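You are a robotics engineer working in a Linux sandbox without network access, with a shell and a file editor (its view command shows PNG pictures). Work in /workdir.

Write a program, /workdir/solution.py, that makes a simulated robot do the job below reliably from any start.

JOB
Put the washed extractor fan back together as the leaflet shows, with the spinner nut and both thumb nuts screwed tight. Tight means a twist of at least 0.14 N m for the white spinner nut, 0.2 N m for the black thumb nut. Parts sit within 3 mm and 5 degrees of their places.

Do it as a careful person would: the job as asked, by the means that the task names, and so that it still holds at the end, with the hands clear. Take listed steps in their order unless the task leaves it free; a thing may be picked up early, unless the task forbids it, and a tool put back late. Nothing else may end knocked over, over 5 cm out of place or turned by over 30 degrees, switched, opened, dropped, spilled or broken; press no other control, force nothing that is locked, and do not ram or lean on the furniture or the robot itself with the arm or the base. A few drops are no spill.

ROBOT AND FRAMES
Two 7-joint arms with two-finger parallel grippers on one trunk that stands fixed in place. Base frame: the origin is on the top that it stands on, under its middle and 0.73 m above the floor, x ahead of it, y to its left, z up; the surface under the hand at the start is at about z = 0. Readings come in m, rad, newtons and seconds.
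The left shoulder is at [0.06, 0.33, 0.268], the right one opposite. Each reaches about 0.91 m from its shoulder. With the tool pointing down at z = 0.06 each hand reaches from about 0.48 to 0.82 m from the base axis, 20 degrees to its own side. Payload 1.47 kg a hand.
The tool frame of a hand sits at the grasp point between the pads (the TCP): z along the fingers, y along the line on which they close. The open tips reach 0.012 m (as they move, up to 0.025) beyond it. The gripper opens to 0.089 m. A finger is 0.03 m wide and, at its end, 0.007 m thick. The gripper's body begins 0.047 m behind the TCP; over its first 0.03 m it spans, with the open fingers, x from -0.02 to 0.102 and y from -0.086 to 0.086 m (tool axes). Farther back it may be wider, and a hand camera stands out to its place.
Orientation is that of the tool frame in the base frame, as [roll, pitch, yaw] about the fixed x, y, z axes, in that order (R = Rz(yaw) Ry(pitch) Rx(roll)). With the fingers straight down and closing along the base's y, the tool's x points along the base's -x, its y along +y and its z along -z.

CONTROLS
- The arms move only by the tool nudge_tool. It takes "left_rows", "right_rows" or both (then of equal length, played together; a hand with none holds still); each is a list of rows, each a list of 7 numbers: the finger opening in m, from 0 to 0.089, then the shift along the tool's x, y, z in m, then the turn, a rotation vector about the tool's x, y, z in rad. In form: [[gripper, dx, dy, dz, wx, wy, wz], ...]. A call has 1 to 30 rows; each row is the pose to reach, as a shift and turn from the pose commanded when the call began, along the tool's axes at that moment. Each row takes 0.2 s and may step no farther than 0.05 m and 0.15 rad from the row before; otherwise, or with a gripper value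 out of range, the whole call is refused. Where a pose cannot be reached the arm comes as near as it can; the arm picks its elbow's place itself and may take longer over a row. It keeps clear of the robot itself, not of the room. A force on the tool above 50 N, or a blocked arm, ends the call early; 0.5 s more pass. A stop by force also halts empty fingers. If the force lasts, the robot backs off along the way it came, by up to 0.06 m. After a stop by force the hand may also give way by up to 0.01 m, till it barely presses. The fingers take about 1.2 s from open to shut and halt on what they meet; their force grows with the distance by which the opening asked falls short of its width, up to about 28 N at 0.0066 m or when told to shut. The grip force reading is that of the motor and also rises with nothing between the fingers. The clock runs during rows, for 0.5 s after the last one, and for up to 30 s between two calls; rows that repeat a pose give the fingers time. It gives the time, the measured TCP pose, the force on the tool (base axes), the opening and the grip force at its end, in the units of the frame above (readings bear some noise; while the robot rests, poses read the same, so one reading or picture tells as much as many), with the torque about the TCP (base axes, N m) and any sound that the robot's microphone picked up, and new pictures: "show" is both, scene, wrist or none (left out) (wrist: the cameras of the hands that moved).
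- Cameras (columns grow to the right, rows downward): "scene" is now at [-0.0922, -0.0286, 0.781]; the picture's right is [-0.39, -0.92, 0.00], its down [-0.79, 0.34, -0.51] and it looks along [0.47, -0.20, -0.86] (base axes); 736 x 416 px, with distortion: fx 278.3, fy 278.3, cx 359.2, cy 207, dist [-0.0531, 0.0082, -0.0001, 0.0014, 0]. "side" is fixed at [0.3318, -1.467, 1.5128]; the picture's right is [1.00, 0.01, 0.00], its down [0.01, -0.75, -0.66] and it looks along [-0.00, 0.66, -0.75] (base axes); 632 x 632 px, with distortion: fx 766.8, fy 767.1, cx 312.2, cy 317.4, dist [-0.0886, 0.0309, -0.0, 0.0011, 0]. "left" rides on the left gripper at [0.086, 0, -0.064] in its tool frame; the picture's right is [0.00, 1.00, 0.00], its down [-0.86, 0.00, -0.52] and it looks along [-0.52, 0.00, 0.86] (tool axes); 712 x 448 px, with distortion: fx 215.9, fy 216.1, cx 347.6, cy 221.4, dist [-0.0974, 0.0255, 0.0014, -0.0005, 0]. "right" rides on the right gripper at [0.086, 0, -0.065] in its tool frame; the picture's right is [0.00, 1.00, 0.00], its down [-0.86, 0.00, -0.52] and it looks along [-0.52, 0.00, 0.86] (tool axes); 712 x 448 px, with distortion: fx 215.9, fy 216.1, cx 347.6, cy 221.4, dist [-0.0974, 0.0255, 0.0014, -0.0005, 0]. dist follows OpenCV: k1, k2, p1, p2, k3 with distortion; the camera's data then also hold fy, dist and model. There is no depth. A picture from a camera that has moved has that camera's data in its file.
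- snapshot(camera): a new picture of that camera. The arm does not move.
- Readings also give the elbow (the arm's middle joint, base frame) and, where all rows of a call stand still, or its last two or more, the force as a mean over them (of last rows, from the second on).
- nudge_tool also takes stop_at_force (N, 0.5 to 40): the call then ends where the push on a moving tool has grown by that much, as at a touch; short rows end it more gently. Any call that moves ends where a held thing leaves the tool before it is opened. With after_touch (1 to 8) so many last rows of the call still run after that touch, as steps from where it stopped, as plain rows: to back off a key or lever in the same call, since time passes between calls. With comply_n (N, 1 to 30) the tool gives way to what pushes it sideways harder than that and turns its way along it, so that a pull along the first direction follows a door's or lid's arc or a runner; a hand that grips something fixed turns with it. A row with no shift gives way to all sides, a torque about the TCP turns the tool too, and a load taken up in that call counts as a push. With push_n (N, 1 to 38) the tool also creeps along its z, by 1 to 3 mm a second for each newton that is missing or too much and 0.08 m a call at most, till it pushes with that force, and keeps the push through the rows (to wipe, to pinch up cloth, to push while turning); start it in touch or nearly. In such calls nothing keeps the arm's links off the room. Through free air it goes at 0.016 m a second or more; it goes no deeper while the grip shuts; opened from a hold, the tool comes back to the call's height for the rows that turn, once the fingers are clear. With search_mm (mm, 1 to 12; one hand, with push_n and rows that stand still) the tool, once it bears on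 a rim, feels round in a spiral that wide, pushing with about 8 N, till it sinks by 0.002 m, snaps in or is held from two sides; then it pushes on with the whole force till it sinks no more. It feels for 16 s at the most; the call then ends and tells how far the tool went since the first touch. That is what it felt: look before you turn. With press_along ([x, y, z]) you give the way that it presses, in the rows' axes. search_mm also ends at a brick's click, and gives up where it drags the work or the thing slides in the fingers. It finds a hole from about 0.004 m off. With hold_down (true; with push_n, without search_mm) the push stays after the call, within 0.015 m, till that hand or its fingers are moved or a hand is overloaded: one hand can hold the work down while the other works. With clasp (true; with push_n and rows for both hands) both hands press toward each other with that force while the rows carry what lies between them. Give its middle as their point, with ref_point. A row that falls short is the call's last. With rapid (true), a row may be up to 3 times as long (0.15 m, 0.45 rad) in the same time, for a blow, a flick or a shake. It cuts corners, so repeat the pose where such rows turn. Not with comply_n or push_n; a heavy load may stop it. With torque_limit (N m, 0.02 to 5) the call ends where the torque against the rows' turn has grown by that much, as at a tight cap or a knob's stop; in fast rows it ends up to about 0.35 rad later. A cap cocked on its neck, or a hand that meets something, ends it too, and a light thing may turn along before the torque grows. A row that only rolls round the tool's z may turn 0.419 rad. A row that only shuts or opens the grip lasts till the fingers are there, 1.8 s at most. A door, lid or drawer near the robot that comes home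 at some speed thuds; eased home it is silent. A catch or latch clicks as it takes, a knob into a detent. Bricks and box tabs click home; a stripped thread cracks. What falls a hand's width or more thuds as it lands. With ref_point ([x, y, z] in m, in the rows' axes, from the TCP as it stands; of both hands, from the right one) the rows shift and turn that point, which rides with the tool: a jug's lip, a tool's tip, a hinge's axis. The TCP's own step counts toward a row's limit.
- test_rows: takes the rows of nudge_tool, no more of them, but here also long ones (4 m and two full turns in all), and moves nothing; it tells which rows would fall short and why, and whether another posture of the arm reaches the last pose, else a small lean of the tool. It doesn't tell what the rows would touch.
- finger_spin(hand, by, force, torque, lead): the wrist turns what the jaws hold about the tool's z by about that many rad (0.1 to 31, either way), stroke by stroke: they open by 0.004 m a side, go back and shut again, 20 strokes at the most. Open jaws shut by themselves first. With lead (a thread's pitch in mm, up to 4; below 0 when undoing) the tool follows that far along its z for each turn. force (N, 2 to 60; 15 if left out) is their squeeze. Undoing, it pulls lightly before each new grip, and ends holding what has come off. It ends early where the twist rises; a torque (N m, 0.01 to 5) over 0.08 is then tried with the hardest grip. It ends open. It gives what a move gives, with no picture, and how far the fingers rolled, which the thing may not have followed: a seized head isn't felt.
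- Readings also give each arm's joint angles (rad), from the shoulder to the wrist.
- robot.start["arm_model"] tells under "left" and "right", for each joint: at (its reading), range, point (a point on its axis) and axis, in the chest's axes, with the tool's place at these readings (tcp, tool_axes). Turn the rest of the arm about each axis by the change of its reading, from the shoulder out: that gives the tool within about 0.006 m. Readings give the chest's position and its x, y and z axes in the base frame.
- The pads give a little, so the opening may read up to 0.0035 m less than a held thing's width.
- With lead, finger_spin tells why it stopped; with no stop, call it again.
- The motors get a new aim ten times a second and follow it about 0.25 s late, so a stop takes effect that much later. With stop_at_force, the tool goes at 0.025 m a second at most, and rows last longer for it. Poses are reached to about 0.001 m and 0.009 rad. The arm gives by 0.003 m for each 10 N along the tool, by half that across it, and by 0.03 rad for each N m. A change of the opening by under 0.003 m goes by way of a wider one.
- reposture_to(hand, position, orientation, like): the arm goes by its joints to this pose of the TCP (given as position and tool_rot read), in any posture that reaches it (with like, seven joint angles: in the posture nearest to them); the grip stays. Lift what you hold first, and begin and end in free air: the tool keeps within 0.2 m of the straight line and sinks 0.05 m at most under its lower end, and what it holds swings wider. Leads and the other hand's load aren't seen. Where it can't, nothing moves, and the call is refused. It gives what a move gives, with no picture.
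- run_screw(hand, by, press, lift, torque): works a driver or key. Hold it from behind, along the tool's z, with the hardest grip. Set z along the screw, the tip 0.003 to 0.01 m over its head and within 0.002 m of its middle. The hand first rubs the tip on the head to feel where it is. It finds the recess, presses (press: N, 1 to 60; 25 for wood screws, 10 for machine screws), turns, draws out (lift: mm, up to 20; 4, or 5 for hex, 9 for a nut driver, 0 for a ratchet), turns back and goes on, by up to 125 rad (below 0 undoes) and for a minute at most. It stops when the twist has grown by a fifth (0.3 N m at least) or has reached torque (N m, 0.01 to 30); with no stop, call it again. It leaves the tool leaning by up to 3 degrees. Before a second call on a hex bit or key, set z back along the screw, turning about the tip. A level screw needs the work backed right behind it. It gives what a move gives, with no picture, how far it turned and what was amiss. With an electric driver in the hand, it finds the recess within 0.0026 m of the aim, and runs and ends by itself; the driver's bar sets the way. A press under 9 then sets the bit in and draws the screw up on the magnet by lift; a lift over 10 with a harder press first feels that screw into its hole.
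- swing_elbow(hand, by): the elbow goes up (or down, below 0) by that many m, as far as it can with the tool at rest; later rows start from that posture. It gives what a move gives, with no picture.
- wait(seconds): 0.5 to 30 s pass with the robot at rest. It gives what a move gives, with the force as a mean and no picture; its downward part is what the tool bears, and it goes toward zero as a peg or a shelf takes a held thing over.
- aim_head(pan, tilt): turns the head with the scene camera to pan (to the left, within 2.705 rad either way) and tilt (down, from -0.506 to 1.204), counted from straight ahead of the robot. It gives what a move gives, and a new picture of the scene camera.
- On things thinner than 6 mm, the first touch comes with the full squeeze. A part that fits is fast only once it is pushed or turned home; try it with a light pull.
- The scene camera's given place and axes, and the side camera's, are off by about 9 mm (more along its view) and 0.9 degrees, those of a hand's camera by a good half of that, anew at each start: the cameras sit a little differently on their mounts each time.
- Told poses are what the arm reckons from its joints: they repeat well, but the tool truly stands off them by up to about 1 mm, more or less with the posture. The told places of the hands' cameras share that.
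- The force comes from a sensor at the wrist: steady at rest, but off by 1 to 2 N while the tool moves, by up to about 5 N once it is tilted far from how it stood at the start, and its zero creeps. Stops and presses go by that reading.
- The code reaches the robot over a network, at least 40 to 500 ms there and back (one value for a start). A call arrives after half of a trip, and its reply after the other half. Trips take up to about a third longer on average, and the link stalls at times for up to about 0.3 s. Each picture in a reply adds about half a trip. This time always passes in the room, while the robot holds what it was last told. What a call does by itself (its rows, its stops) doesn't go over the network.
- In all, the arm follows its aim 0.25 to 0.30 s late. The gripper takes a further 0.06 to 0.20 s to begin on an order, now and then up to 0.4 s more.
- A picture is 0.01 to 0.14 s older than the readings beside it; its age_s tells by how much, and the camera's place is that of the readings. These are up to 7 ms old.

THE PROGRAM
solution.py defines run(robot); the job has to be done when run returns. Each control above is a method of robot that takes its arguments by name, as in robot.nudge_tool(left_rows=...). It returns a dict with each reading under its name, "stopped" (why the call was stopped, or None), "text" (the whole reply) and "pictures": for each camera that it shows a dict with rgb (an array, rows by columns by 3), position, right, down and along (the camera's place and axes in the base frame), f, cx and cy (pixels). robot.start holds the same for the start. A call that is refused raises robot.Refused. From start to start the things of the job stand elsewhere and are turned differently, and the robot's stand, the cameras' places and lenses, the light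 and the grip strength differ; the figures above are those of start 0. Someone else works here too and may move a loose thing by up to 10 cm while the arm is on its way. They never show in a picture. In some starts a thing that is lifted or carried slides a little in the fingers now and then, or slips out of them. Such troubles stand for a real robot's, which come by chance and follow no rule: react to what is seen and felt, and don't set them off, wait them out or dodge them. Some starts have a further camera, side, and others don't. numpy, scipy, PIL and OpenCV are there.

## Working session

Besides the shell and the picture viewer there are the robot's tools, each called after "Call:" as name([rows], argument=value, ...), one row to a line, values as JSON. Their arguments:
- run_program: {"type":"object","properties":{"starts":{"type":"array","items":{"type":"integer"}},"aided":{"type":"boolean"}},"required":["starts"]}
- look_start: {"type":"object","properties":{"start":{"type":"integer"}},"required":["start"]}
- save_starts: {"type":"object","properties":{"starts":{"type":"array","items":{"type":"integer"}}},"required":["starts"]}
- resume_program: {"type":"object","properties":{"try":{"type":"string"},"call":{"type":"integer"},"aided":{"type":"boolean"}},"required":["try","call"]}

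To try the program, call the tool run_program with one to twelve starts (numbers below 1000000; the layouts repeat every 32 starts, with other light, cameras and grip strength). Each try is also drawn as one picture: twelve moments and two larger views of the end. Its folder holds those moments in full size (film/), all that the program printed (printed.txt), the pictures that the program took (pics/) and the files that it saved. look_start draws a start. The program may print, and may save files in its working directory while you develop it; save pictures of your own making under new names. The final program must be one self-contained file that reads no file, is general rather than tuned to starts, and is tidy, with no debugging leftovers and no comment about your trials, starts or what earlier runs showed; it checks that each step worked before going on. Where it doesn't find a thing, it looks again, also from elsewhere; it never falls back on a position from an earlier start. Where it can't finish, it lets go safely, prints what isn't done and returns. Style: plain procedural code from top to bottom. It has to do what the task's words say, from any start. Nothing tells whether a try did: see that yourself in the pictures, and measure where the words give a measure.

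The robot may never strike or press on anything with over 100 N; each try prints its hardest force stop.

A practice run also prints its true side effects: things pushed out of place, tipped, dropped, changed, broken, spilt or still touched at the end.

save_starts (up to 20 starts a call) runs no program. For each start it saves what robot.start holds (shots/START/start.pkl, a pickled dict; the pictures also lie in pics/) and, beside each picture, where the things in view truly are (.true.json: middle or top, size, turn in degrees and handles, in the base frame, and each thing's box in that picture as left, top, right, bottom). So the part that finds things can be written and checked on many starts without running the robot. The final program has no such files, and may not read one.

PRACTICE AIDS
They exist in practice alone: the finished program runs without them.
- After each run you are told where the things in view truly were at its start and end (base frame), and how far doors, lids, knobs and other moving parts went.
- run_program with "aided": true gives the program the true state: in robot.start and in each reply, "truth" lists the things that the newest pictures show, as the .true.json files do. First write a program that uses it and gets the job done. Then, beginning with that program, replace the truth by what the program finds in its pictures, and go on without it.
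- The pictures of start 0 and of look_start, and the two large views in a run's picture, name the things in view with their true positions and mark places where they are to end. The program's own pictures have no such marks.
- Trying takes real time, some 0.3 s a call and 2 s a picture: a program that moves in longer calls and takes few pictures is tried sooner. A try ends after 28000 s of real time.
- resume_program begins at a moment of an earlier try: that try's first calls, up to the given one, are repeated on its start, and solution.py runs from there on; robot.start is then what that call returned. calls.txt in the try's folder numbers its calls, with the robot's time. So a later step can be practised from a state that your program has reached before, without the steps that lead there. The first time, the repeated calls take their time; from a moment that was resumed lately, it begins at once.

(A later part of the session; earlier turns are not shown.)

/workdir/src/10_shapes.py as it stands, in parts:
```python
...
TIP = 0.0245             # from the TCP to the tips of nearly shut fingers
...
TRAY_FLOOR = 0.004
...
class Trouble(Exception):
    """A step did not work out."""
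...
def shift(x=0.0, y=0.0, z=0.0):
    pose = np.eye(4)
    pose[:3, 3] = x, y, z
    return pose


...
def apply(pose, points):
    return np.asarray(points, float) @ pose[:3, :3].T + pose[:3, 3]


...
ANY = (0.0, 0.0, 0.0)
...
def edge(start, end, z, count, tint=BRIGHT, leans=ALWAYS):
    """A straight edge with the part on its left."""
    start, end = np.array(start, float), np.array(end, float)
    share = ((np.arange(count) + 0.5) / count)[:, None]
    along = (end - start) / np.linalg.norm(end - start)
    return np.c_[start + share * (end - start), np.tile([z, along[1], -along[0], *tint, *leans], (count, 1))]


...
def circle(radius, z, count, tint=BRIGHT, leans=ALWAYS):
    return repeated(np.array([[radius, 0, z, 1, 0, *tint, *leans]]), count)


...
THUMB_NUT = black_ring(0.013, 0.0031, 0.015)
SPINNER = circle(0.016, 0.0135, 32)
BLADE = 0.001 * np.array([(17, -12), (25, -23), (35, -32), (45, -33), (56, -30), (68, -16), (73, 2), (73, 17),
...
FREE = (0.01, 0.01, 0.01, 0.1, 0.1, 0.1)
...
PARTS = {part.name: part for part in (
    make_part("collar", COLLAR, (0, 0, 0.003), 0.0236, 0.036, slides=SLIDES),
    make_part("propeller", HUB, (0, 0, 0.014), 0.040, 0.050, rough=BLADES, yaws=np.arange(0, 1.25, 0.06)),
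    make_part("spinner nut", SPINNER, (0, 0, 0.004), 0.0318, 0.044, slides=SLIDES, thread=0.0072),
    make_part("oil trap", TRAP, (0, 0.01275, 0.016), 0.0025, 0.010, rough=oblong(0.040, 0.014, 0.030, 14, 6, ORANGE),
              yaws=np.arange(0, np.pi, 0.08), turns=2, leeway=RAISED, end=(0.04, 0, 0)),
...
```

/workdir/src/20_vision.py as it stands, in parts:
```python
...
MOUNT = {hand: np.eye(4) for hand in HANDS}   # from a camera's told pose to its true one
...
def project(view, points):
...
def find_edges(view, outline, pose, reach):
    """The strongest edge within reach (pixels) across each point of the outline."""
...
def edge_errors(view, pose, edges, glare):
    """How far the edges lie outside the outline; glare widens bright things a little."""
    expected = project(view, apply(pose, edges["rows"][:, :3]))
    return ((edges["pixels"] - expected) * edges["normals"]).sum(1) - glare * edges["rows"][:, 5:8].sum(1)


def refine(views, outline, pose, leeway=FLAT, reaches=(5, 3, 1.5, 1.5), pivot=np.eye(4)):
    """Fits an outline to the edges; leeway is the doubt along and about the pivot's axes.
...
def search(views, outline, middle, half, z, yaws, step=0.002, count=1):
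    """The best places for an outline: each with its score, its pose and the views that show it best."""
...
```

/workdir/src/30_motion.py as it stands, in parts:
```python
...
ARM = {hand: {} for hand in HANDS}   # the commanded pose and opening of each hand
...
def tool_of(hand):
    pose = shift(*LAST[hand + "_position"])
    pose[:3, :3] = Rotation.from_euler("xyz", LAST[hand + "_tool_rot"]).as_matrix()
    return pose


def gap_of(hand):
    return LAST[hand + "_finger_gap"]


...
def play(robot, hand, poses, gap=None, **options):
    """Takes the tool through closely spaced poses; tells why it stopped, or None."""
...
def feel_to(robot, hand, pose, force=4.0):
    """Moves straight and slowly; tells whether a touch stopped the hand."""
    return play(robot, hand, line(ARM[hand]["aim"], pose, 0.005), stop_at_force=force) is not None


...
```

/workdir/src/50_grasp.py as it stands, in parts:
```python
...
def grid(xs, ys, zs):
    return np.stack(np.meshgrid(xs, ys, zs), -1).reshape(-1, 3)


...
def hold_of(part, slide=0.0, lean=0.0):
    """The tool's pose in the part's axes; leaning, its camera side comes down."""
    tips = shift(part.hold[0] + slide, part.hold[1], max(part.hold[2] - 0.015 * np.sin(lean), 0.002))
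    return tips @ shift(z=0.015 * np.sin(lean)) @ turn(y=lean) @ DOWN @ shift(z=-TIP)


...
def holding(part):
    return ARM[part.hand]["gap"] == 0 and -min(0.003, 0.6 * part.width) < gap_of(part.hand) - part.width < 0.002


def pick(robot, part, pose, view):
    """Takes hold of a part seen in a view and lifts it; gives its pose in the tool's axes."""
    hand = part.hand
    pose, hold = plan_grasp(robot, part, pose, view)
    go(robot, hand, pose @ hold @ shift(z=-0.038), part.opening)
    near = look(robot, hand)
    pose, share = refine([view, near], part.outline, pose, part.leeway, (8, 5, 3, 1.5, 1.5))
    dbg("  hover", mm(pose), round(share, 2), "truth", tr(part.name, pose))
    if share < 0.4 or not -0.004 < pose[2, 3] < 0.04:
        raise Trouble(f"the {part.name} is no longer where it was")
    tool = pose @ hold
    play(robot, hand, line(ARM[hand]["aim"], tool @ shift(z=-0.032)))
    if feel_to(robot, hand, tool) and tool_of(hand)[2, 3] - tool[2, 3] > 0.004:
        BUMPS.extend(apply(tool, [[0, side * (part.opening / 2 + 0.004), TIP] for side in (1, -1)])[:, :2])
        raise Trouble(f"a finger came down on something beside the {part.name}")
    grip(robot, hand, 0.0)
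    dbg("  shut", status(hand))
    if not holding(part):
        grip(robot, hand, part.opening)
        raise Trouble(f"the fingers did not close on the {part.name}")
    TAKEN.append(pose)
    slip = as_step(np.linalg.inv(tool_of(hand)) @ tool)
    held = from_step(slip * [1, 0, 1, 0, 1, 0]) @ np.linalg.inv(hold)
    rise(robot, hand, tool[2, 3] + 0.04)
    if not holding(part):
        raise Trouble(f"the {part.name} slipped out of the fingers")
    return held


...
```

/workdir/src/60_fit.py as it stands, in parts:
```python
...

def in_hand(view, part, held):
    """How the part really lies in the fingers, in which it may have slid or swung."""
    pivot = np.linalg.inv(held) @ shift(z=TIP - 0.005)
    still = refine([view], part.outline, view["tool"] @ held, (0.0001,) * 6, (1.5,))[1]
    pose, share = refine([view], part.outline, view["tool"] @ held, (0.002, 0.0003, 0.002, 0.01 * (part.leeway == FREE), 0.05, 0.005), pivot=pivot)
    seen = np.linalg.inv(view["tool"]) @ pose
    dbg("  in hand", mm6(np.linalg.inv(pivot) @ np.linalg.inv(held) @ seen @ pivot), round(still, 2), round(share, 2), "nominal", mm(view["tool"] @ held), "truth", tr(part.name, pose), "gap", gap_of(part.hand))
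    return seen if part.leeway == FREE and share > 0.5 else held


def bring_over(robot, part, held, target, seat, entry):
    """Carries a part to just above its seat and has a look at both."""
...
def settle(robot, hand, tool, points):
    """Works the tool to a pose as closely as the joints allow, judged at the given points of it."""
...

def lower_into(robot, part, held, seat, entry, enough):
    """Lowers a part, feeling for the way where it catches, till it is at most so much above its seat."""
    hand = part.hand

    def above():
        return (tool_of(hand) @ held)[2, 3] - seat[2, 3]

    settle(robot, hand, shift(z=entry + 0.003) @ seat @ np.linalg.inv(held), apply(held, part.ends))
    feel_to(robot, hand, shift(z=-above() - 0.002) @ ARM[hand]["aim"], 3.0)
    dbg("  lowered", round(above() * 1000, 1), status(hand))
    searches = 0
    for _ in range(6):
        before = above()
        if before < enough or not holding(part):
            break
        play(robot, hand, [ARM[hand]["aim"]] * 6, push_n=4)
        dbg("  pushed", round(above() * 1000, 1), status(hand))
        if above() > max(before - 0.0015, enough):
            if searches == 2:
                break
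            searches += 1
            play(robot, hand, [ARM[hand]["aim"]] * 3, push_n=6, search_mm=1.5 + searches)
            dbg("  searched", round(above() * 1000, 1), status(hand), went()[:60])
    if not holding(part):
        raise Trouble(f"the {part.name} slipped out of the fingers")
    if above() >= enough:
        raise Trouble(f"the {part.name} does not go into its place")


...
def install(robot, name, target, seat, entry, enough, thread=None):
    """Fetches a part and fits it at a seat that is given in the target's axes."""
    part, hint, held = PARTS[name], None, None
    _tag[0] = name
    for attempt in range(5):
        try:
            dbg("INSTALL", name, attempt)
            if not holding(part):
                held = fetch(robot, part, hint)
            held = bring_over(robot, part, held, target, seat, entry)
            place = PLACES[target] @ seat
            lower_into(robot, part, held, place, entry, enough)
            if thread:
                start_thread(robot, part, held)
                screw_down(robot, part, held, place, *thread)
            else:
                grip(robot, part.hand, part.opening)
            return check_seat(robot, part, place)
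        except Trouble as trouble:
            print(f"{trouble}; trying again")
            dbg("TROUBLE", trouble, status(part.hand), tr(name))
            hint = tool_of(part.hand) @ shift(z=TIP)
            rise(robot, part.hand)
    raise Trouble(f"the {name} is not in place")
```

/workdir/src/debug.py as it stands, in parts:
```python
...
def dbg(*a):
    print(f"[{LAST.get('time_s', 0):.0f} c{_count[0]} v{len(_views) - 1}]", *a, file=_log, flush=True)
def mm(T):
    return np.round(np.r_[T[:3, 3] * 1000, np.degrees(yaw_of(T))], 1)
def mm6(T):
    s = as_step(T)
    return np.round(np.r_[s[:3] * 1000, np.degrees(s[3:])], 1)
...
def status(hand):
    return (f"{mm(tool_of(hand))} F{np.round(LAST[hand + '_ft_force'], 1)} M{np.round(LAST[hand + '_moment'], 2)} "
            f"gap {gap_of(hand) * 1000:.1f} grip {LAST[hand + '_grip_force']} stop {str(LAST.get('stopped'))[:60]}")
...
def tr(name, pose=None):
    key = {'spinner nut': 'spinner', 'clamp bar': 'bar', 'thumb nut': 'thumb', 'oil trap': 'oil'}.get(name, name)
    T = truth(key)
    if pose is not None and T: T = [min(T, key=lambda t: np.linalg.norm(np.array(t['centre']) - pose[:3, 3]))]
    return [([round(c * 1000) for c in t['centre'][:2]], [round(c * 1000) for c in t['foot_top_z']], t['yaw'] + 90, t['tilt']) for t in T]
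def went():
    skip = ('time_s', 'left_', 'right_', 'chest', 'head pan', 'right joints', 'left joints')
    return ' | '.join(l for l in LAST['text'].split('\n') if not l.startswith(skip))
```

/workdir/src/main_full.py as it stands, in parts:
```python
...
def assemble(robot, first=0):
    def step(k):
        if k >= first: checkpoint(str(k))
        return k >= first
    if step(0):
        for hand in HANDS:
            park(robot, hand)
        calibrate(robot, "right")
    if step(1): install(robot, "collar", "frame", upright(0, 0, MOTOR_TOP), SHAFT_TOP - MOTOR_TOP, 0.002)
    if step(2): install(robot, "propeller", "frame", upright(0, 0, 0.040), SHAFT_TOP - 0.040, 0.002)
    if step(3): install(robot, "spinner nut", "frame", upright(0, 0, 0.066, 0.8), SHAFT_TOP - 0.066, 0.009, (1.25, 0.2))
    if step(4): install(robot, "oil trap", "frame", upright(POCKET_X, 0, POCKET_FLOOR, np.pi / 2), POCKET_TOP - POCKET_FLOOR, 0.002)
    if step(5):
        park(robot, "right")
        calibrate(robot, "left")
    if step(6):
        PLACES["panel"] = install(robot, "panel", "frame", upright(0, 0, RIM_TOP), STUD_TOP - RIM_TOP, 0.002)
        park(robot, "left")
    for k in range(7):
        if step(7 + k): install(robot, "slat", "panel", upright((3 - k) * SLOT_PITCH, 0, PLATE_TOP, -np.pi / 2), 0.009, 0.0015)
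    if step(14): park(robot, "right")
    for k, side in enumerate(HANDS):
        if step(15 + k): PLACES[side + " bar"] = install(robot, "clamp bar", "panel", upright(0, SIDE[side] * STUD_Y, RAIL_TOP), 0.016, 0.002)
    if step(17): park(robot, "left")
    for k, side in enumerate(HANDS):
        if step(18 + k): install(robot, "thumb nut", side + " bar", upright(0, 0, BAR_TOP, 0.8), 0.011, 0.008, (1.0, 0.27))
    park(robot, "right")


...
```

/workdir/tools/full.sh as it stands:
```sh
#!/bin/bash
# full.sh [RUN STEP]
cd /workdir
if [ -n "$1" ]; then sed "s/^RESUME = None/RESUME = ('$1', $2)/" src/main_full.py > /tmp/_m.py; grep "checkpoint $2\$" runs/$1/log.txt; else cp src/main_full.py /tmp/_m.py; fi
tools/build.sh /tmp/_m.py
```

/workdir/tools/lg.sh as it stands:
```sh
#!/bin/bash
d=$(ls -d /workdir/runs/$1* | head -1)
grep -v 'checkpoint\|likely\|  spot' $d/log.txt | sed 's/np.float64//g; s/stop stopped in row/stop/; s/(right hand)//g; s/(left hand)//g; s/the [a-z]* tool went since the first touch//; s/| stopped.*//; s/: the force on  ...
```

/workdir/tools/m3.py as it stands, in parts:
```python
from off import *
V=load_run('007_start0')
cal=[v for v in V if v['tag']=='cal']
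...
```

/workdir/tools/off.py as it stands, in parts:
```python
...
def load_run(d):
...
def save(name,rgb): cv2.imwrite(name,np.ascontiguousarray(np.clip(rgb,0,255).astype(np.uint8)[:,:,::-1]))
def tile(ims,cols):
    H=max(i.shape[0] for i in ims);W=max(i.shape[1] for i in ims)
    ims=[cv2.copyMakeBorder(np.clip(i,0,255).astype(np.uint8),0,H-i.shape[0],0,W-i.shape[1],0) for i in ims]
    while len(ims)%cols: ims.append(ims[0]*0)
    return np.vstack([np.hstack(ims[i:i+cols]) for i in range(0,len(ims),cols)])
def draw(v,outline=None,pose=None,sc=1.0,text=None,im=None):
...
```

Call:
run_program(starts=[4], aided=true)

```text
start 4: the program ran to its end; ended at 316 s after 139 calls; force stops 0; side effects: xf spinner is still touched; picture: runs/025_start4/film.png
truly, at the start (base frame, m): extractor fan frame middle [0.307, -0.2, 0.057], turned -90.0 degrees; black shaft collar middle [0.368, -0.4, 0.01], turned 61.0 degrees; blue propeller middle [0.266, -0.415, 0.017], turned -90.0 degrees; orange oil trap middle [0.389, -0.626, 0.019], turned -143.0 degrees; white front panel middle [0.308, 0.054, 0.015], turned -90.0 degrees; cream louvre slat middle [0.202, -0.59, 0.014], turned -90.0 degrees; cream louvre slat middle [0.224, -0.59, 0.014], turned -90.0 degrees; cream louvre slat middle [0.246, -0.59, 0.014], turned -90.0 degrees; cream louvre slat middle [0.268, -0.59, 0.014], turned -90.0 degrees; cream louvre slat middle [0.29, -0.59, 0.014], turned -90.0 degrees; cream louvre slat middle [0.312, -0.59, 0.014], turned -90.0 degrees; cream louvre slat middle [0.334, -0.59, 0.014], turned -90.0 degrees; silver clamp bar middle [0.308, 0.259, 0.02], turned -90.0 degrees; silver clamp bar middle [0.308, 0.203, 0.02], turned -90.0 degrees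; white spinner nut middle [0.511, -0.614, 0.01], turned 158.0 degrees; black thumb nut middle [0.461, -0.547, 0.008], turned -158.0 degrees
truly, at the end (base frame, m): extractor fan frame middle [0.294, -0.209, 0.057], turned -91.0 degrees; black shaft collar middle [0.315, -0.21, 0.034], turned 72.0 degrees; blue propeller middle [0.315, -0.207, 0.053], turned -2.0 degrees; orange oil trap middle [0.389, -0.626, 0.019], turned -143.0 degrees; white front panel middle [0.308, 0.054, 0.015], turned -90.0 degrees; cream louvre slat middle [0.202, -0.59, 0.014], turned -90.0 degrees; cream louvre slat middle [0.224, -0.59, 0.014], turned -90.0 degrees; cream louvre slat middle [0.246, -0.59, 0.014], turned -90.0 degrees; cream louvre slat middle [0.268, -0.59, 0.014], turned -90.0 degrees; cream louvre slat middle [0.29, -0.59, 0.014], turned -90.0 degrees; cream louvre slat middle [0.312, -0.59, 0.014], turned -90.0 degrees; cream louvre slat middle [0.334, -0.59, 0.014], turned -90.0 degrees; silver clamp bar middle [0.308, 0.259, 0.02], turned -90.0 degrees; silver clamp bar middle [0.308, 0.203, 0.02], turned -90.0 degrees; white spinner nut middle [0.316, -0.209, 0.154], turned -68.0 degrees; black thumb nut middle [0.461, -0.547, 0.008], turned -158.0 degrees
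the spinner nut does not go into its place; trying again
the spinner nut does not go into its place; trying again
the spinner nut does not go into its place; trying again
the spinner nut does not go into its place; trying again
the spinner nut does not go into its place; trying again
Not done: the spinner nut is not in place
```

```bash
cd /workdir && tools/lg.sh 025_start4 | head -70
```

```text
[56 c29 v12] frame right [328.7 -201.2 0. -0.1] [-0.7 -1. -3.2 0.1 -0.3 -0.2]
[56 c29 v12] INSTALL collar 0
[67 c33 v13] choice 0.03 [368. -400.8 2. -15.] [0. 0. -27.5 0. 0. 0.] of 367
[73 c35 v14] hover [367.9 -401.1 3.7 -15.] 0.75 truth [([368,-400],[4,16],151.0,0)]
[79 c38 v14] shut [368.3 -400.9 31.2 -14.8] F[0. 0.4 0.2] gap 23.2
[85 c41 v15] track frame [328.7 -201.3 0. -0.1] 0.89 truth [([307,-200],[0,114],0.0,0)]
[85 c41 v15] in hand [-3.4 1.1 2.8 0. -2. -0.] 0.62 1.0 nominal [329.5 -201.6 90.9 -0.3] truth [([330,-201],[91,103],164.0,0)] gap 0.0232
[88 c43 v15] settle [(0.91),(0.11)]
[90 c44 v15] lowered 37.2 [329.7 -200.8 92.7 -0.3] F[-0.1 1.2 -0.4] gap 23.2 stop 5 force
[92 c45 v15] pushed 27.8 [329.1 -200.9 83.3 -0.3] F[0. 0.9 0.1] gap 23.2
[94 c46 v15] pushed 18.8 [329.4 -200.8 74.3 -0.3] F[0.2 1.3 0.2] gap 23.2
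[96 c47 v15] pushed 8.9 [329. -200.7 64.4 -0.3] F[0. 0.6 -0.1] gap 23.2
[99 c48 v15] pushed 0.0 [329.5 -200.6 55.5 -0.3] F[0.1 0.6 -0.1] gap 23.2
[102 c51 v16] check [-0.3 -0.6 -0.4 0. 0. -0.] 0.61 truth [([329,-201],[28,40],163.0,0)]
[102 c51 v16] INSTALL propeller 0
[110 c54 v17] choice 0.59 [263. -415.4 -0.2 -90.] [0. 0. -38.5 0. 0. 0.] of 125
[114 c56 v18] hover [262.9 -416.4 4.2 -90.] 0.88 truth [([266,-415],[4,30],0.0,0)]
[121 c59 v18] shut [263.2 -416.3 42.9 -89.9] F[0.1 0.3 0.1] gap 40.0
[127 c62 v19] track frame [328.9 -201.2 0. -0.1] 0.81 truth [([308,-200],[0,114],0.0,0)]
[127 c62 v19] in hand [-2.3 1.3 1. -0. -0.6 -0.] 0.41 0.95 nominal [329. -201.3 90.6 -0.] truth [([328,-199],[90,117],90.0,0)] gap 0.04
[130 c64 v19] settle [(0.6),(0.35)]
[132 c65 v19] lowered 37.2 [329.5 -201.5 115.9 -0.1] F[0.3 1.6 -0.2] gap 40.0 stop 3 force
[134 c66 v19] pushed 35.6 [329.5 -200.7 114.3 -0.1] F[1.3 2.8 0.3] gap 40.0
[136 c67 v19] pushed 29.9 [329.5 -200.6 108.6 -0.1] F[1.3 2.9 0.2] gap 40.0
[138 c68 v19] pushed 26.2 [329.7 -200.7 104.9 -0.1] F[-0.4 2. 5.] gap 40.0
[141 c69 v19] pushed 26.2 [329.7 -200.8 104.9 -0.1] F[0.7 2.7 2.5] gap 40.0
[148 c70 v19] searched 0.8 [330.7 -199.3 79.5 -0.1] F[-0.3 1. 1.1] gap 40.0 stop 3 : it sank and bears again,or i : [0.001,0.0016,-
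[150 c73 v20] check [0.1 0.3 0.3 0. 0. 0.] 0.65 truth [([329,-198],[40,66],90.0,0)]
[150 c73 v20] INSTALL spinner nut 0
[157 c76 v21] choice 0.0 [510.1 -616.4 2.2 -90.] [0. 0. -28.5 0. 0. 0.] of 567
[162 c78 v22] hover [510.3 -616.2 1.2 -90.] 0.72 truth [([511,-614],[0,20],248.0,0)]
[168 c81 v22] shut [510.5 -616.4 29.7 -90.1] F[-0.1 0.4 0.1] gap 31.7
[177 c85 v23] track frame [328.9 -201.2 0. -0.1] 0.97 truth [([307,-200],[0,114],0.0,0)]
[177 c85 v23] in hand [-0.9 0.7 -2.2 -0. -4.5 0.] 0.23 0.7 nominal [328.7 -201. 90.5 45.8] truth [([327,-203],[89,110],24.0,0)] gap 0.0317
[181 c88 v23] settle [(0.65),(0.47),(0.39)]
[182 c89 v23] lowered 12.2 [329.6 -200.9 106.7 45.7] F[-0.3 -0.1 0.7] gap 31.7 stop 2 force
[185 c90 v23] pushed 12.3 [329.1 -200.7 106.8 45.7] F[-2.4 -0.9 7.1] gap 31.7
[191 c91 v23] searched 9.3 [330.2 -199.2 103.8 45.8] F[0.6 -0.3 0.5] gap 31.7 stop 3 : it sank and bears again,or i : [0.001,0.0015,-
[194 c92 v23] pushed 9.3 [330.2 -199.2 103.8 45.8] F[-1.1 -0.7 3.3] gap 31.7
[199 c93 v23] searched 9.3 [330.3 -199.3 103.8 45.8] F[-0.2 0.5 0.4] gap 31.2 stop 3 : it sank and bears again,or i : [0.0001,-0.0001,
[201 c94 v23] pushed 9.3 [330.3 -199.3 103.8 45.8] F[-1.7 -0.3 3.] gap 31.2
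[201 c94 v23] TROUBLE the spinner nut does not go into its place [330.3 -199.3 103.8 45.8] F[-1.7 -0.3 3.] gap 31.2 [([329,-201],[74,94],24.0,0)]
[203 c95 v23] INSTALL spinner nut 1
[204 c97 v24] track frame [324.1 -204.7 0. -0.2] 0.98 truth [([303,-203],[0,114],0.0,0)]
[204 c97 v24] in hand [-2.5 0.7 -0.1 -0. -5.5 -0.] 0.36 0.71 nominal [328.9 -200.9 90. 45.9] truth [([327,-202],[88,109],24.0,1)] gap 0.0312
[209 c100 v24] settle [(0.57),(0.56),(0.38)]
[210 c101 v24] lowered 12.6 [324.5 -203.8 107.1 45.9] F[-0.4 0. 0.7] gap 31.2 stop 2 force
[212 c102 v24] pushed 12.6 [324.9 -204.6 107.1 45.9] F[0. 0.9 2.5] gap 31.2
[218 c103 v24] searched 9.7 [325.2 -202.7 104.2 45.7] F[0.3 0.1 0.5] gap 31.2 stop 3 : it sank and bears again,or i : [0.0008,0.0015,
[220 c104 v24] pushed 9.7 [325.3 -202.7 104.2 45.7] F[-1.6 -0.3 3.3] gap 31.2
[225 c105 v24] searched 9.6 [325.1 -202.8 104.1 45.3] F[-0.1 1.2 0.8] gap 31.2 stop 3 : it sank and bears again,or i : [-0.0001,-0.0001
[227 c106 v24] pushed 9.6 [325.1 -202.7 104.1 45.4] F[-1.4 0.3 3.2] gap 31.2
[227 c106 v24] TROUBLE the spinner nut does not go into its place [325.1 -202.7 104.1 45.4] F[-1.4 0.3 3.2] gap 31.2 [([324,-204],[74,94],24.0,0)]
[229 c107 v24] INSTALL spinner nut 2
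[231 c109 v25] track frame [320.3 -206.6 0. -0.5] 0.88 truth [([299,-205],[0,114],0.0,0)]
[231 c109 v25] in hand [-4.6 0.6 1.6 -0. -6.1 0.] 0.27 0.74 nominal [324.4 -205. 89.8 45.4] truth [([323,-206],[88,109],24.0,2)] gap 0.0312
[234 c111 v25] settle [(0.5),(0.31)]
[235 c112 v25] lowered 10.0 [320.6 -206. 104.5 45.3] F[-0.2 0.3 -0.6] gap 31.2 stop 2 force
[238 c113 v25] pushed 9.9 [320.8 -206. 104.4 45.4] F[-2. 1.3 4.8] gap 31.2
[248 c114 v25] searched 10.2 [319.8 -205.5 104.7 46.2] F[-0.5 0.6 1.2] gap 30.7 stop 3 : it sank and bears again,or i : [-0.0011,0.0005,
[250 c115 v25] pushed 10.1 [320. -205.3 104.6 46.2] F[-2.5 -1.1 5.8] gap 30.7
[255 c116 v25] searched 10.0 [319.8 -205.9 104.5 46.5] F[-0.2 0.9 0.7] gap 30.7 stop 3 : it sank and bears again,or i : [-0.0002,-0.0006
[257 c117 v25] pushed 9.9 [320.2 -205.6 104.4 46.5] F[-1.2 -0.3 3.1] gap 30.7
[257 c117 v25] TROUBLE the spinner nut does not go into its place [320.2 -205.6 104.4 46.5] F[-1.2 -0.3 3.1] gap 30.7 [([320,-207],[74,95],25.0,1)]
[259 c118 v25] INSTALL spinner nut 3
[261 c120 v26] track frame [319.5 -208. 0. -0.9] 0.89 truth [([298,-207],[0,114],-1.0,0)]
[261 c120 v26] in hand [-3.9 0.4 1.3 0. -7.9 -0.] 0.32 0.7 nominal [320.6 -206.8 90.3 45.3] truth [([319,-208],[88,109],23.0,1)] gap 0.0307
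[263 c121 v26] settle [(0.4)]
[264 c122 v26] lowered 12.7 [319.6 -208. 107.2 44.8] F[0.2 -0.2 0.4] gap 30.7 stop 2 force
[267 c123 v26] pushed 12.6 [319.7 -207.4 107.1 44.8] F[0.6 -0.1 2.4] gap 30.7
```

```bash
cd /workdir && cat > /tmp/t5.py <<'E'
exec(open('/workdir/tools/off.py').read())
V=load_run('025_start4'); ims=[]
for i,n in ((15,'collar'),(19,'propeller'),(23,'spinner nut')):
    v=V[i]; p=PARTS[n]; P=v['tool']@np.linalg.inv(hold_of(p)); sc=3
    im=draw(v,p.outline,P,sc)
    g=v['gap']/2
    for q in (project(v,apply(v['tool'],grid([.015],[-g,g],np.linspace(-.01,TIP,8))))+.5)*sc-.5: cv2.circle(im,(int(q[0]),int(q[1])),1,(0,255,0),-1)
    im=np.clip(255*(im/255.)**0.6,0,255)
    ims.append(im[190*sc:370*sc,270*sc:430*sc])
save('/workdir/v/a.png',tile(ims,3))
E
python3 /tmp/t5.py
```

```text
(no output)
```

View /workdir/v/a.png

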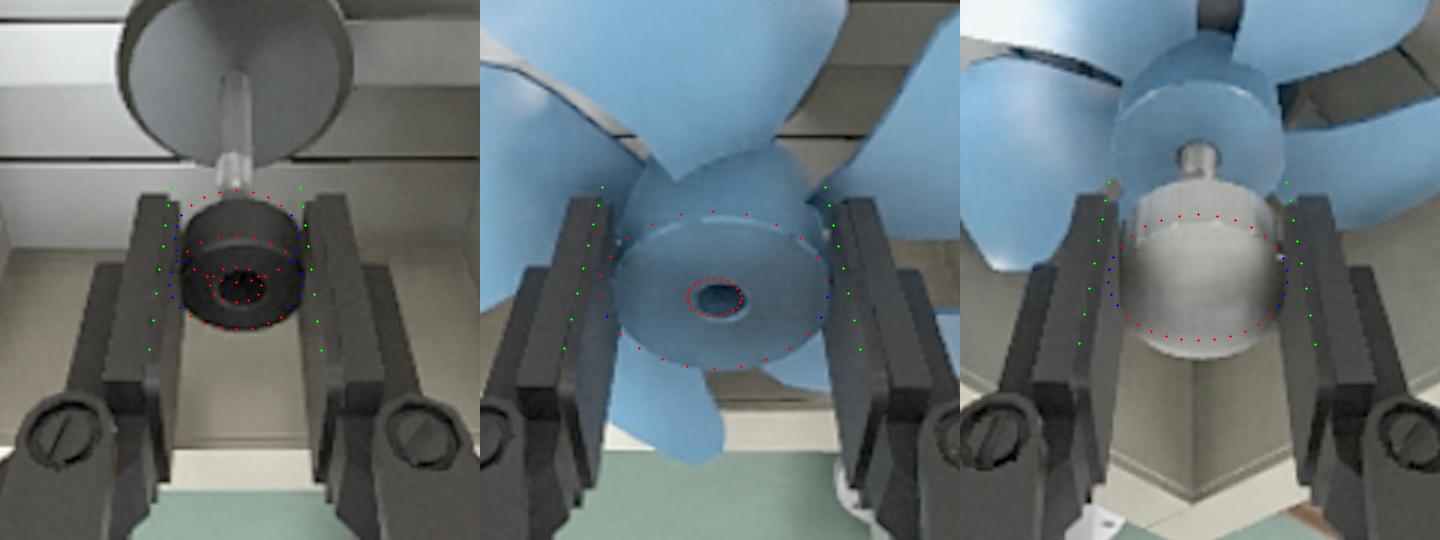

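```bash
cd /workdir && cat > /tmp/t6.py <<'E'
exec(open('/workdir/tools/off.py').read())
in_sight0=in_sight
def in_sight(v,p,margin=0): return np.ones(p.shape[:-1],bool)
DARK=(-.33,-.33,-.33)
# plane frame: x = tool y, y = tool z, z = tool x
PL=np.array([[0,0,1,0],[1,0,0,0],[0,1,0,0],[0,0,0,1.]])
def fingers(gap,t=.007,tip=TIP):
    g=gap/2
    return [edge((g+t,.012),(g+t,tip-.001),.015,8,DARK),edge((-g-t,tip-.001),(-g-t,.012),.015,8,DARK),
            edge((g+t-.001,tip),(g+.001,tip),.015,6,DARK),edge((-g-.001,tip),(-g-t+.001,tip),.015,6,DARK)]
for run in ('024_start12','024_start14','024_start19','024_start26','025_start4','007_start0','007_start19'):
    V=load_run(run); R=[]
    for v in V:
        if v['gap']>.055 or v['hand']!='right': continue
        MOUNT['right']=v['mount']; P=v['tool']@PL; r=[v['gap']*1000]
        for o in fingers(v['gap']):
            e=find_edges(v,o,P,5)
            if len(e['rows'])<3: r.append(np.nan); continue
            px=np.median(edge_errors(v,P,e,0)); 
            s=((project(v,apply(P,e['rows'][:,:3]+.001*np.c_[e['rows'][:,3:5],0*e['rows'][:,0]]))-project(v,apply(P,e['rows'][:,:3])))*e['normals']).sum(1).mean()
            r.append(px/s)
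        R.append([r[0],(r[1]-r[2])/2,(r[1]+r[2])/2,(r[3]+r[4])/2])
    print(run); print(np.round(np.array(R).T[:,:9],1))
E
python3 /tmp/t6.py
```

```text
024_start12
[[35.2 49.9 43.9 40.  37.6  9.6]
 [-1.3  1.1  0.2  0.5  0.7  0.4]
 [ 0.4  0.3  0.9  0.5  0.4  0.1]
 [-1.2  nan -1.2 -1.9 -1.6 -0.6]]
024_start14
[[36.4 50.  43.9 40.  38.5  9.7]
 [-0.8 -0.4 -0.8 -0.3 -0.5  0.4]
 [-0.1  0.4  0.2 -0.4  0.   1.4]
 [-3.4  2.2  nan -3.7 -3.4 -2.3]]
024_start19
[[36.  49.6 44.4 40.4 38.  10. ]
 [-0.1 -0.4 -0.8 -0.5  0.7  0.2]
 [ 0.1  0.5  0.3  0.3  0.8  0.9]
 [-2.5 -3.6 -2.7 -1.9 -1.3 -1.6]]
024_start26
[[36.3 49.5 44.6 39.9 38.   9.6]
 [-0.2 -0.1 -1.2 -0.5  0.9  0.1]
 [-0.1  0.8 -0.1  0.5  0.8  1.2]
 [-2.3 -0.5 -2.7 -1.1 -0.6 -0.8]]
025_start4
[[35.5 23.2 36.  49.9 40.  49.9 43.5 31.7 31.2]
 [ 0.9  1.   1.1  0.2  1.3  0.9  0.4  0.7  0.5]
 [ 0.4 -0.3  0.2  0.7 -0.2  0.4  0.9 -1.  -0.8]
 [-2.6 -1.4 -2.7 -0.5 -2.6 -3.9 -1.4 -3.1 -2.6]]
007_start0
[[50.2 50.2 50.2 50.2 50.2 14.1]
 [ 0.1 -0.4  1.   1.3  1.1  1.2]
 [-0.2 -0.2 -0.  -0.1 -0.2  0. ]
 [ nan  nan -0.6 -3.3 -1.4 -1.5]]
007_start19
[[50.  50.  50.  50.  50.  14. ]
 [-0.2 -0.7 -0.3 -0.1 -0.8 -0.7]
 [ 0.7  0.2  0.8  0.8  0.3 -0.1]
 [-2.4 -3.7 -2.4 -3.5 -3.8 -1.7]]
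```

```bash
cd /workdir && cat > tools/sub.py <<'E'
def sub(f,a,b):
    f='/workdir/src/'+f; s=open(f).read(); assert s.count(a)==1,(f,a,s.count(a)); open(f,'w').write(s.replace(a,b))
def setfn(f,name,new):
    import re
    f='/workdir/src/'+f; s=open(f).read(); i=s.index('def '+name+'('); m=re.search(r'\n\n\n(?=\S)',s[i:]); j=i+m.start() if m else len(s.rstrip('\n'))
    open(f,'w').write(s[:i]+new.strip('\n')+s[j:])
E
python3 - <<'E'
exec(open('/workdir/tools/sub.py').read())
sub('10_shapes.py',"SPINNER = circle(0.016, 0.0135, 32)","""SPINNER = np.vstack([circle(0.016, 0.0135, 32, leans=(-0.5, 9.0)), circle(0.0147, 0.0163, 32, leans=(-9.0, -0.5)),
                     circle(0.016, 0.0, 32, ANY, (0.3, 9.0))])""")
sub('50_grasp.py','''    tool = pose @ hold
    play(''','''    floor = min((0.0, TRAY_FLOOR, part.floor), key=lambda level: abs(level - pose[2, 3]) + (level == 0.002))
    if abs(floor - pose[2, 3]) < 0.0022 and part.leeway != FREE:
        pose = shift(z=floor - pose[2, 3]) @ pose
        pose = refine([view, near], part.outline, pose, np.multiply(part.leeway, (1, 1, 0, 1, 1, 1)), (2, 1.5))[0]
    tool = pose @ hold
    play(''')
setfn('60_fit.py','in_hand','''
def in_hand(view, part, held):
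    """How the part really lies in the fingers, in which it may have slid or swung."""
    pivot = np.linalg.inv(held) @ shift(z=TIP - 0.005)
    leeway = (0.003, 0.003, 0, 0, 0, 0) if part.turns > 2 else (0.003, 0.003, 0, 0.01 * (part.leeway == FREE), 0.02, 0.005)
    pose, share = refine([view], part.outline, view["tool"] @ held, leeway, pivot=pivot)
    seen = np.linalg.inv(view["tool"]) @ pose
    p2, s2 = refine([view], part.outline, pose, (0.003, 0.003, 0.003, 0.01 * (part.leeway == FREE), 0.05, 0.005), pivot=pivot)
    dbg("  in hand", mm6(np.linalg.inv(pivot) @ np.linalg.inv(held) @ seen @ pivot), round(share, 2), "free", mm6(np.linalg.inv(pivot) @ np.linalg.inv(held) @ np.linalg.inv(view["tool"]) @ p2 @ pivot), round(s2, 2), "nominal", mm(view["tool"] @ held), "truth", tr(part.name, pose), "gap", gap_of(part.hand))
    return seen if share > 0.4 else held
''')
setfn('60_fit.py','lower_into','''
def lower_into(robot, part, held, seat, entry, enough):
    """Lowers a part, feeling for the way where it catches; tells whether it came near enough to its seat."""
    hand = part.hand

    def above():
        return (tool_of(hand) @ held)[2, 3] - seat[2, 3]

    settle(robot, hand, shift(z=entry + 0.003) @ seat @ np.linalg.inv(held), apply(held, part.ends))
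    feel_to(robot, hand, shift(z=-above() - 0.002) @ ARM[hand]["aim"], 3.0)
    dbg("  lowered", round(above() * 1000, 1), status(hand))
    searches = [0.002, 0.0035]
    while above() > enough and searches and holding(part):
        before = above()
        play(robot, hand, [ARM[hand]["aim"]] * int(np.clip(before / 0.002, 5, 18)), push_n=4)
        dbg("  pushed", round(above() * 1000, 1), status(hand))
        if above() > max(before - 0.0015, enough):
            play(robot, hand, [ARM[hand]["aim"]] * 3, push_n=6, search_mm=1000 * searches.pop(0))
            dbg("  searched", round(above() * 1000, 1), status(hand), went()[:90])
    if not holding(part):
        raise Trouble(f"the {part.name} slipped out of the fingers")
    return above() <= enough
''')
sub('60_fit.py','''            lower_into(robot, part, held, place, entry, enough)
''','''            if not lower_into(robot, part, held, place, entry, enough) and not thread:
                raise Trouble(f"the {part.name} does not go into its place")
''')
sub('main_full.py','SHAFT_TOP - 0.066, 0.009,','SHAFT_TOP - 0.066, 0.0095,')
sub('main_full.py','0.009, 0.0015)','0.009, 0.002)')
E
tools/full.sh 025_start4 3
```

```text
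[150 c73 v20] checkpoint 3
```

Call:
resume_program(try="025_start4", call=73, aided=true)

```text
start 4: the program ran to its end; ended at 1075 s after 335 calls; force stops 0; side effects: xf bar0 is still touched; picture: runs/026_start4/film.png
truly, at the start (base frame, m): extractor fan frame middle [0.307, -0.2, 0.057], turned -90.0 degrees; black shaft collar middle [0.368, -0.4, 0.01], turned 61.0 degrees; blue propeller middle [0.266, -0.415, 0.017], turned -90.0 degrees; orange oil trap middle [0.389, -0.626, 0.019], turned -143.0 degrees; white front panel middle [0.308, 0.054, 0.015], turned -90.0 degrees; cream louvre slat middle [0.202, -0.59, 0.014], turned -90.0 degrees; cream louvre slat middle [0.224, -0.59, 0.014], turned -90.0 degrees; cream louvre slat middle [0.246, -0.59, 0.014], turned -90.0 degrees; cream louvre slat middle [0.268, -0.59, 0.014], turned -90.0 degrees; cream louvre slat middle [0.29, -0.59, 0.014], turned -90.0 degrees; cream louvre slat middle [0.312, -0.59, 0.014], turned -90.0 degrees; cream louvre slat middle [0.334, -0.59, 0.014], turned -90.0 degrees; silver clamp bar middle [0.308, 0.259, 0.02], turned -90.0 degrees; silver clamp bar middle [0.308, 0.203, 0.02], turned -90.0 degrees; white spinner nut middle [0.511, -0.614, 0.01], turned 158.0 degrees; black thumb nut middle [0.461, -0.547, 0.008], turned -158.0 degrees
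truly, at the end (base frame, m): extractor fan frame middle [0.308, -0.2, 0.057], turned -90.0 degrees; black shaft collar middle [0.329, -0.201, 0.034], turned 73.0 degrees; blue propeller middle [0.329, -0.198, 0.053], turned 0.0 degrees; orange oil trap middle [0.197, -0.199, 0.059], turned 91.0 degrees; white front panel middle [0.328, -0.2, 0.095], turned -90.0 degrees; cream louvre slat middle [0.395, -0.199, 0.099], turned -90.0 degrees; cream louvre slat middle [0.329, -0.2, 0.099], turned -90.0 degrees; cream louvre slat middle [0.306, -0.199, 0.099], turned -90.0 degrees; cream louvre slat middle [0.372, -0.199, 0.099], turned -90.0 degrees; cream louvre slat middle [0.35, -0.2, 0.099], turned -90.0 degrees; cream louvre slat middle [0.284, -0.198, 0.099], turned -90.0 degrees; cream louvre slat middle [0.263, -0.199, 0.099], turned -90.0 degrees; silver clamp bar middle [0.329, -0.101, 0.153], turned -90.0 degrees; silver clamp bar middle [0.328, -0.298, 0.106], turned -91.0 degrees; white spinner nut middle [0.329, -0.2, 0.077], turned -62.0 degrees; black thumb nut middle [0.461, -0.547, 0.008], turned -157.0 degrees
the oil trap does not go into its place; trying again
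the oil trap does not go into its place; trying again
the oil trap does not go into its place; trying again
the panel is not where it was; trying again
the panel is not where it was; trying again
the panel does not stay put; trying again
the panel does not stay put; trying again
the panel is not where it was; trying again
Not done: the clamp bar is not in place
```

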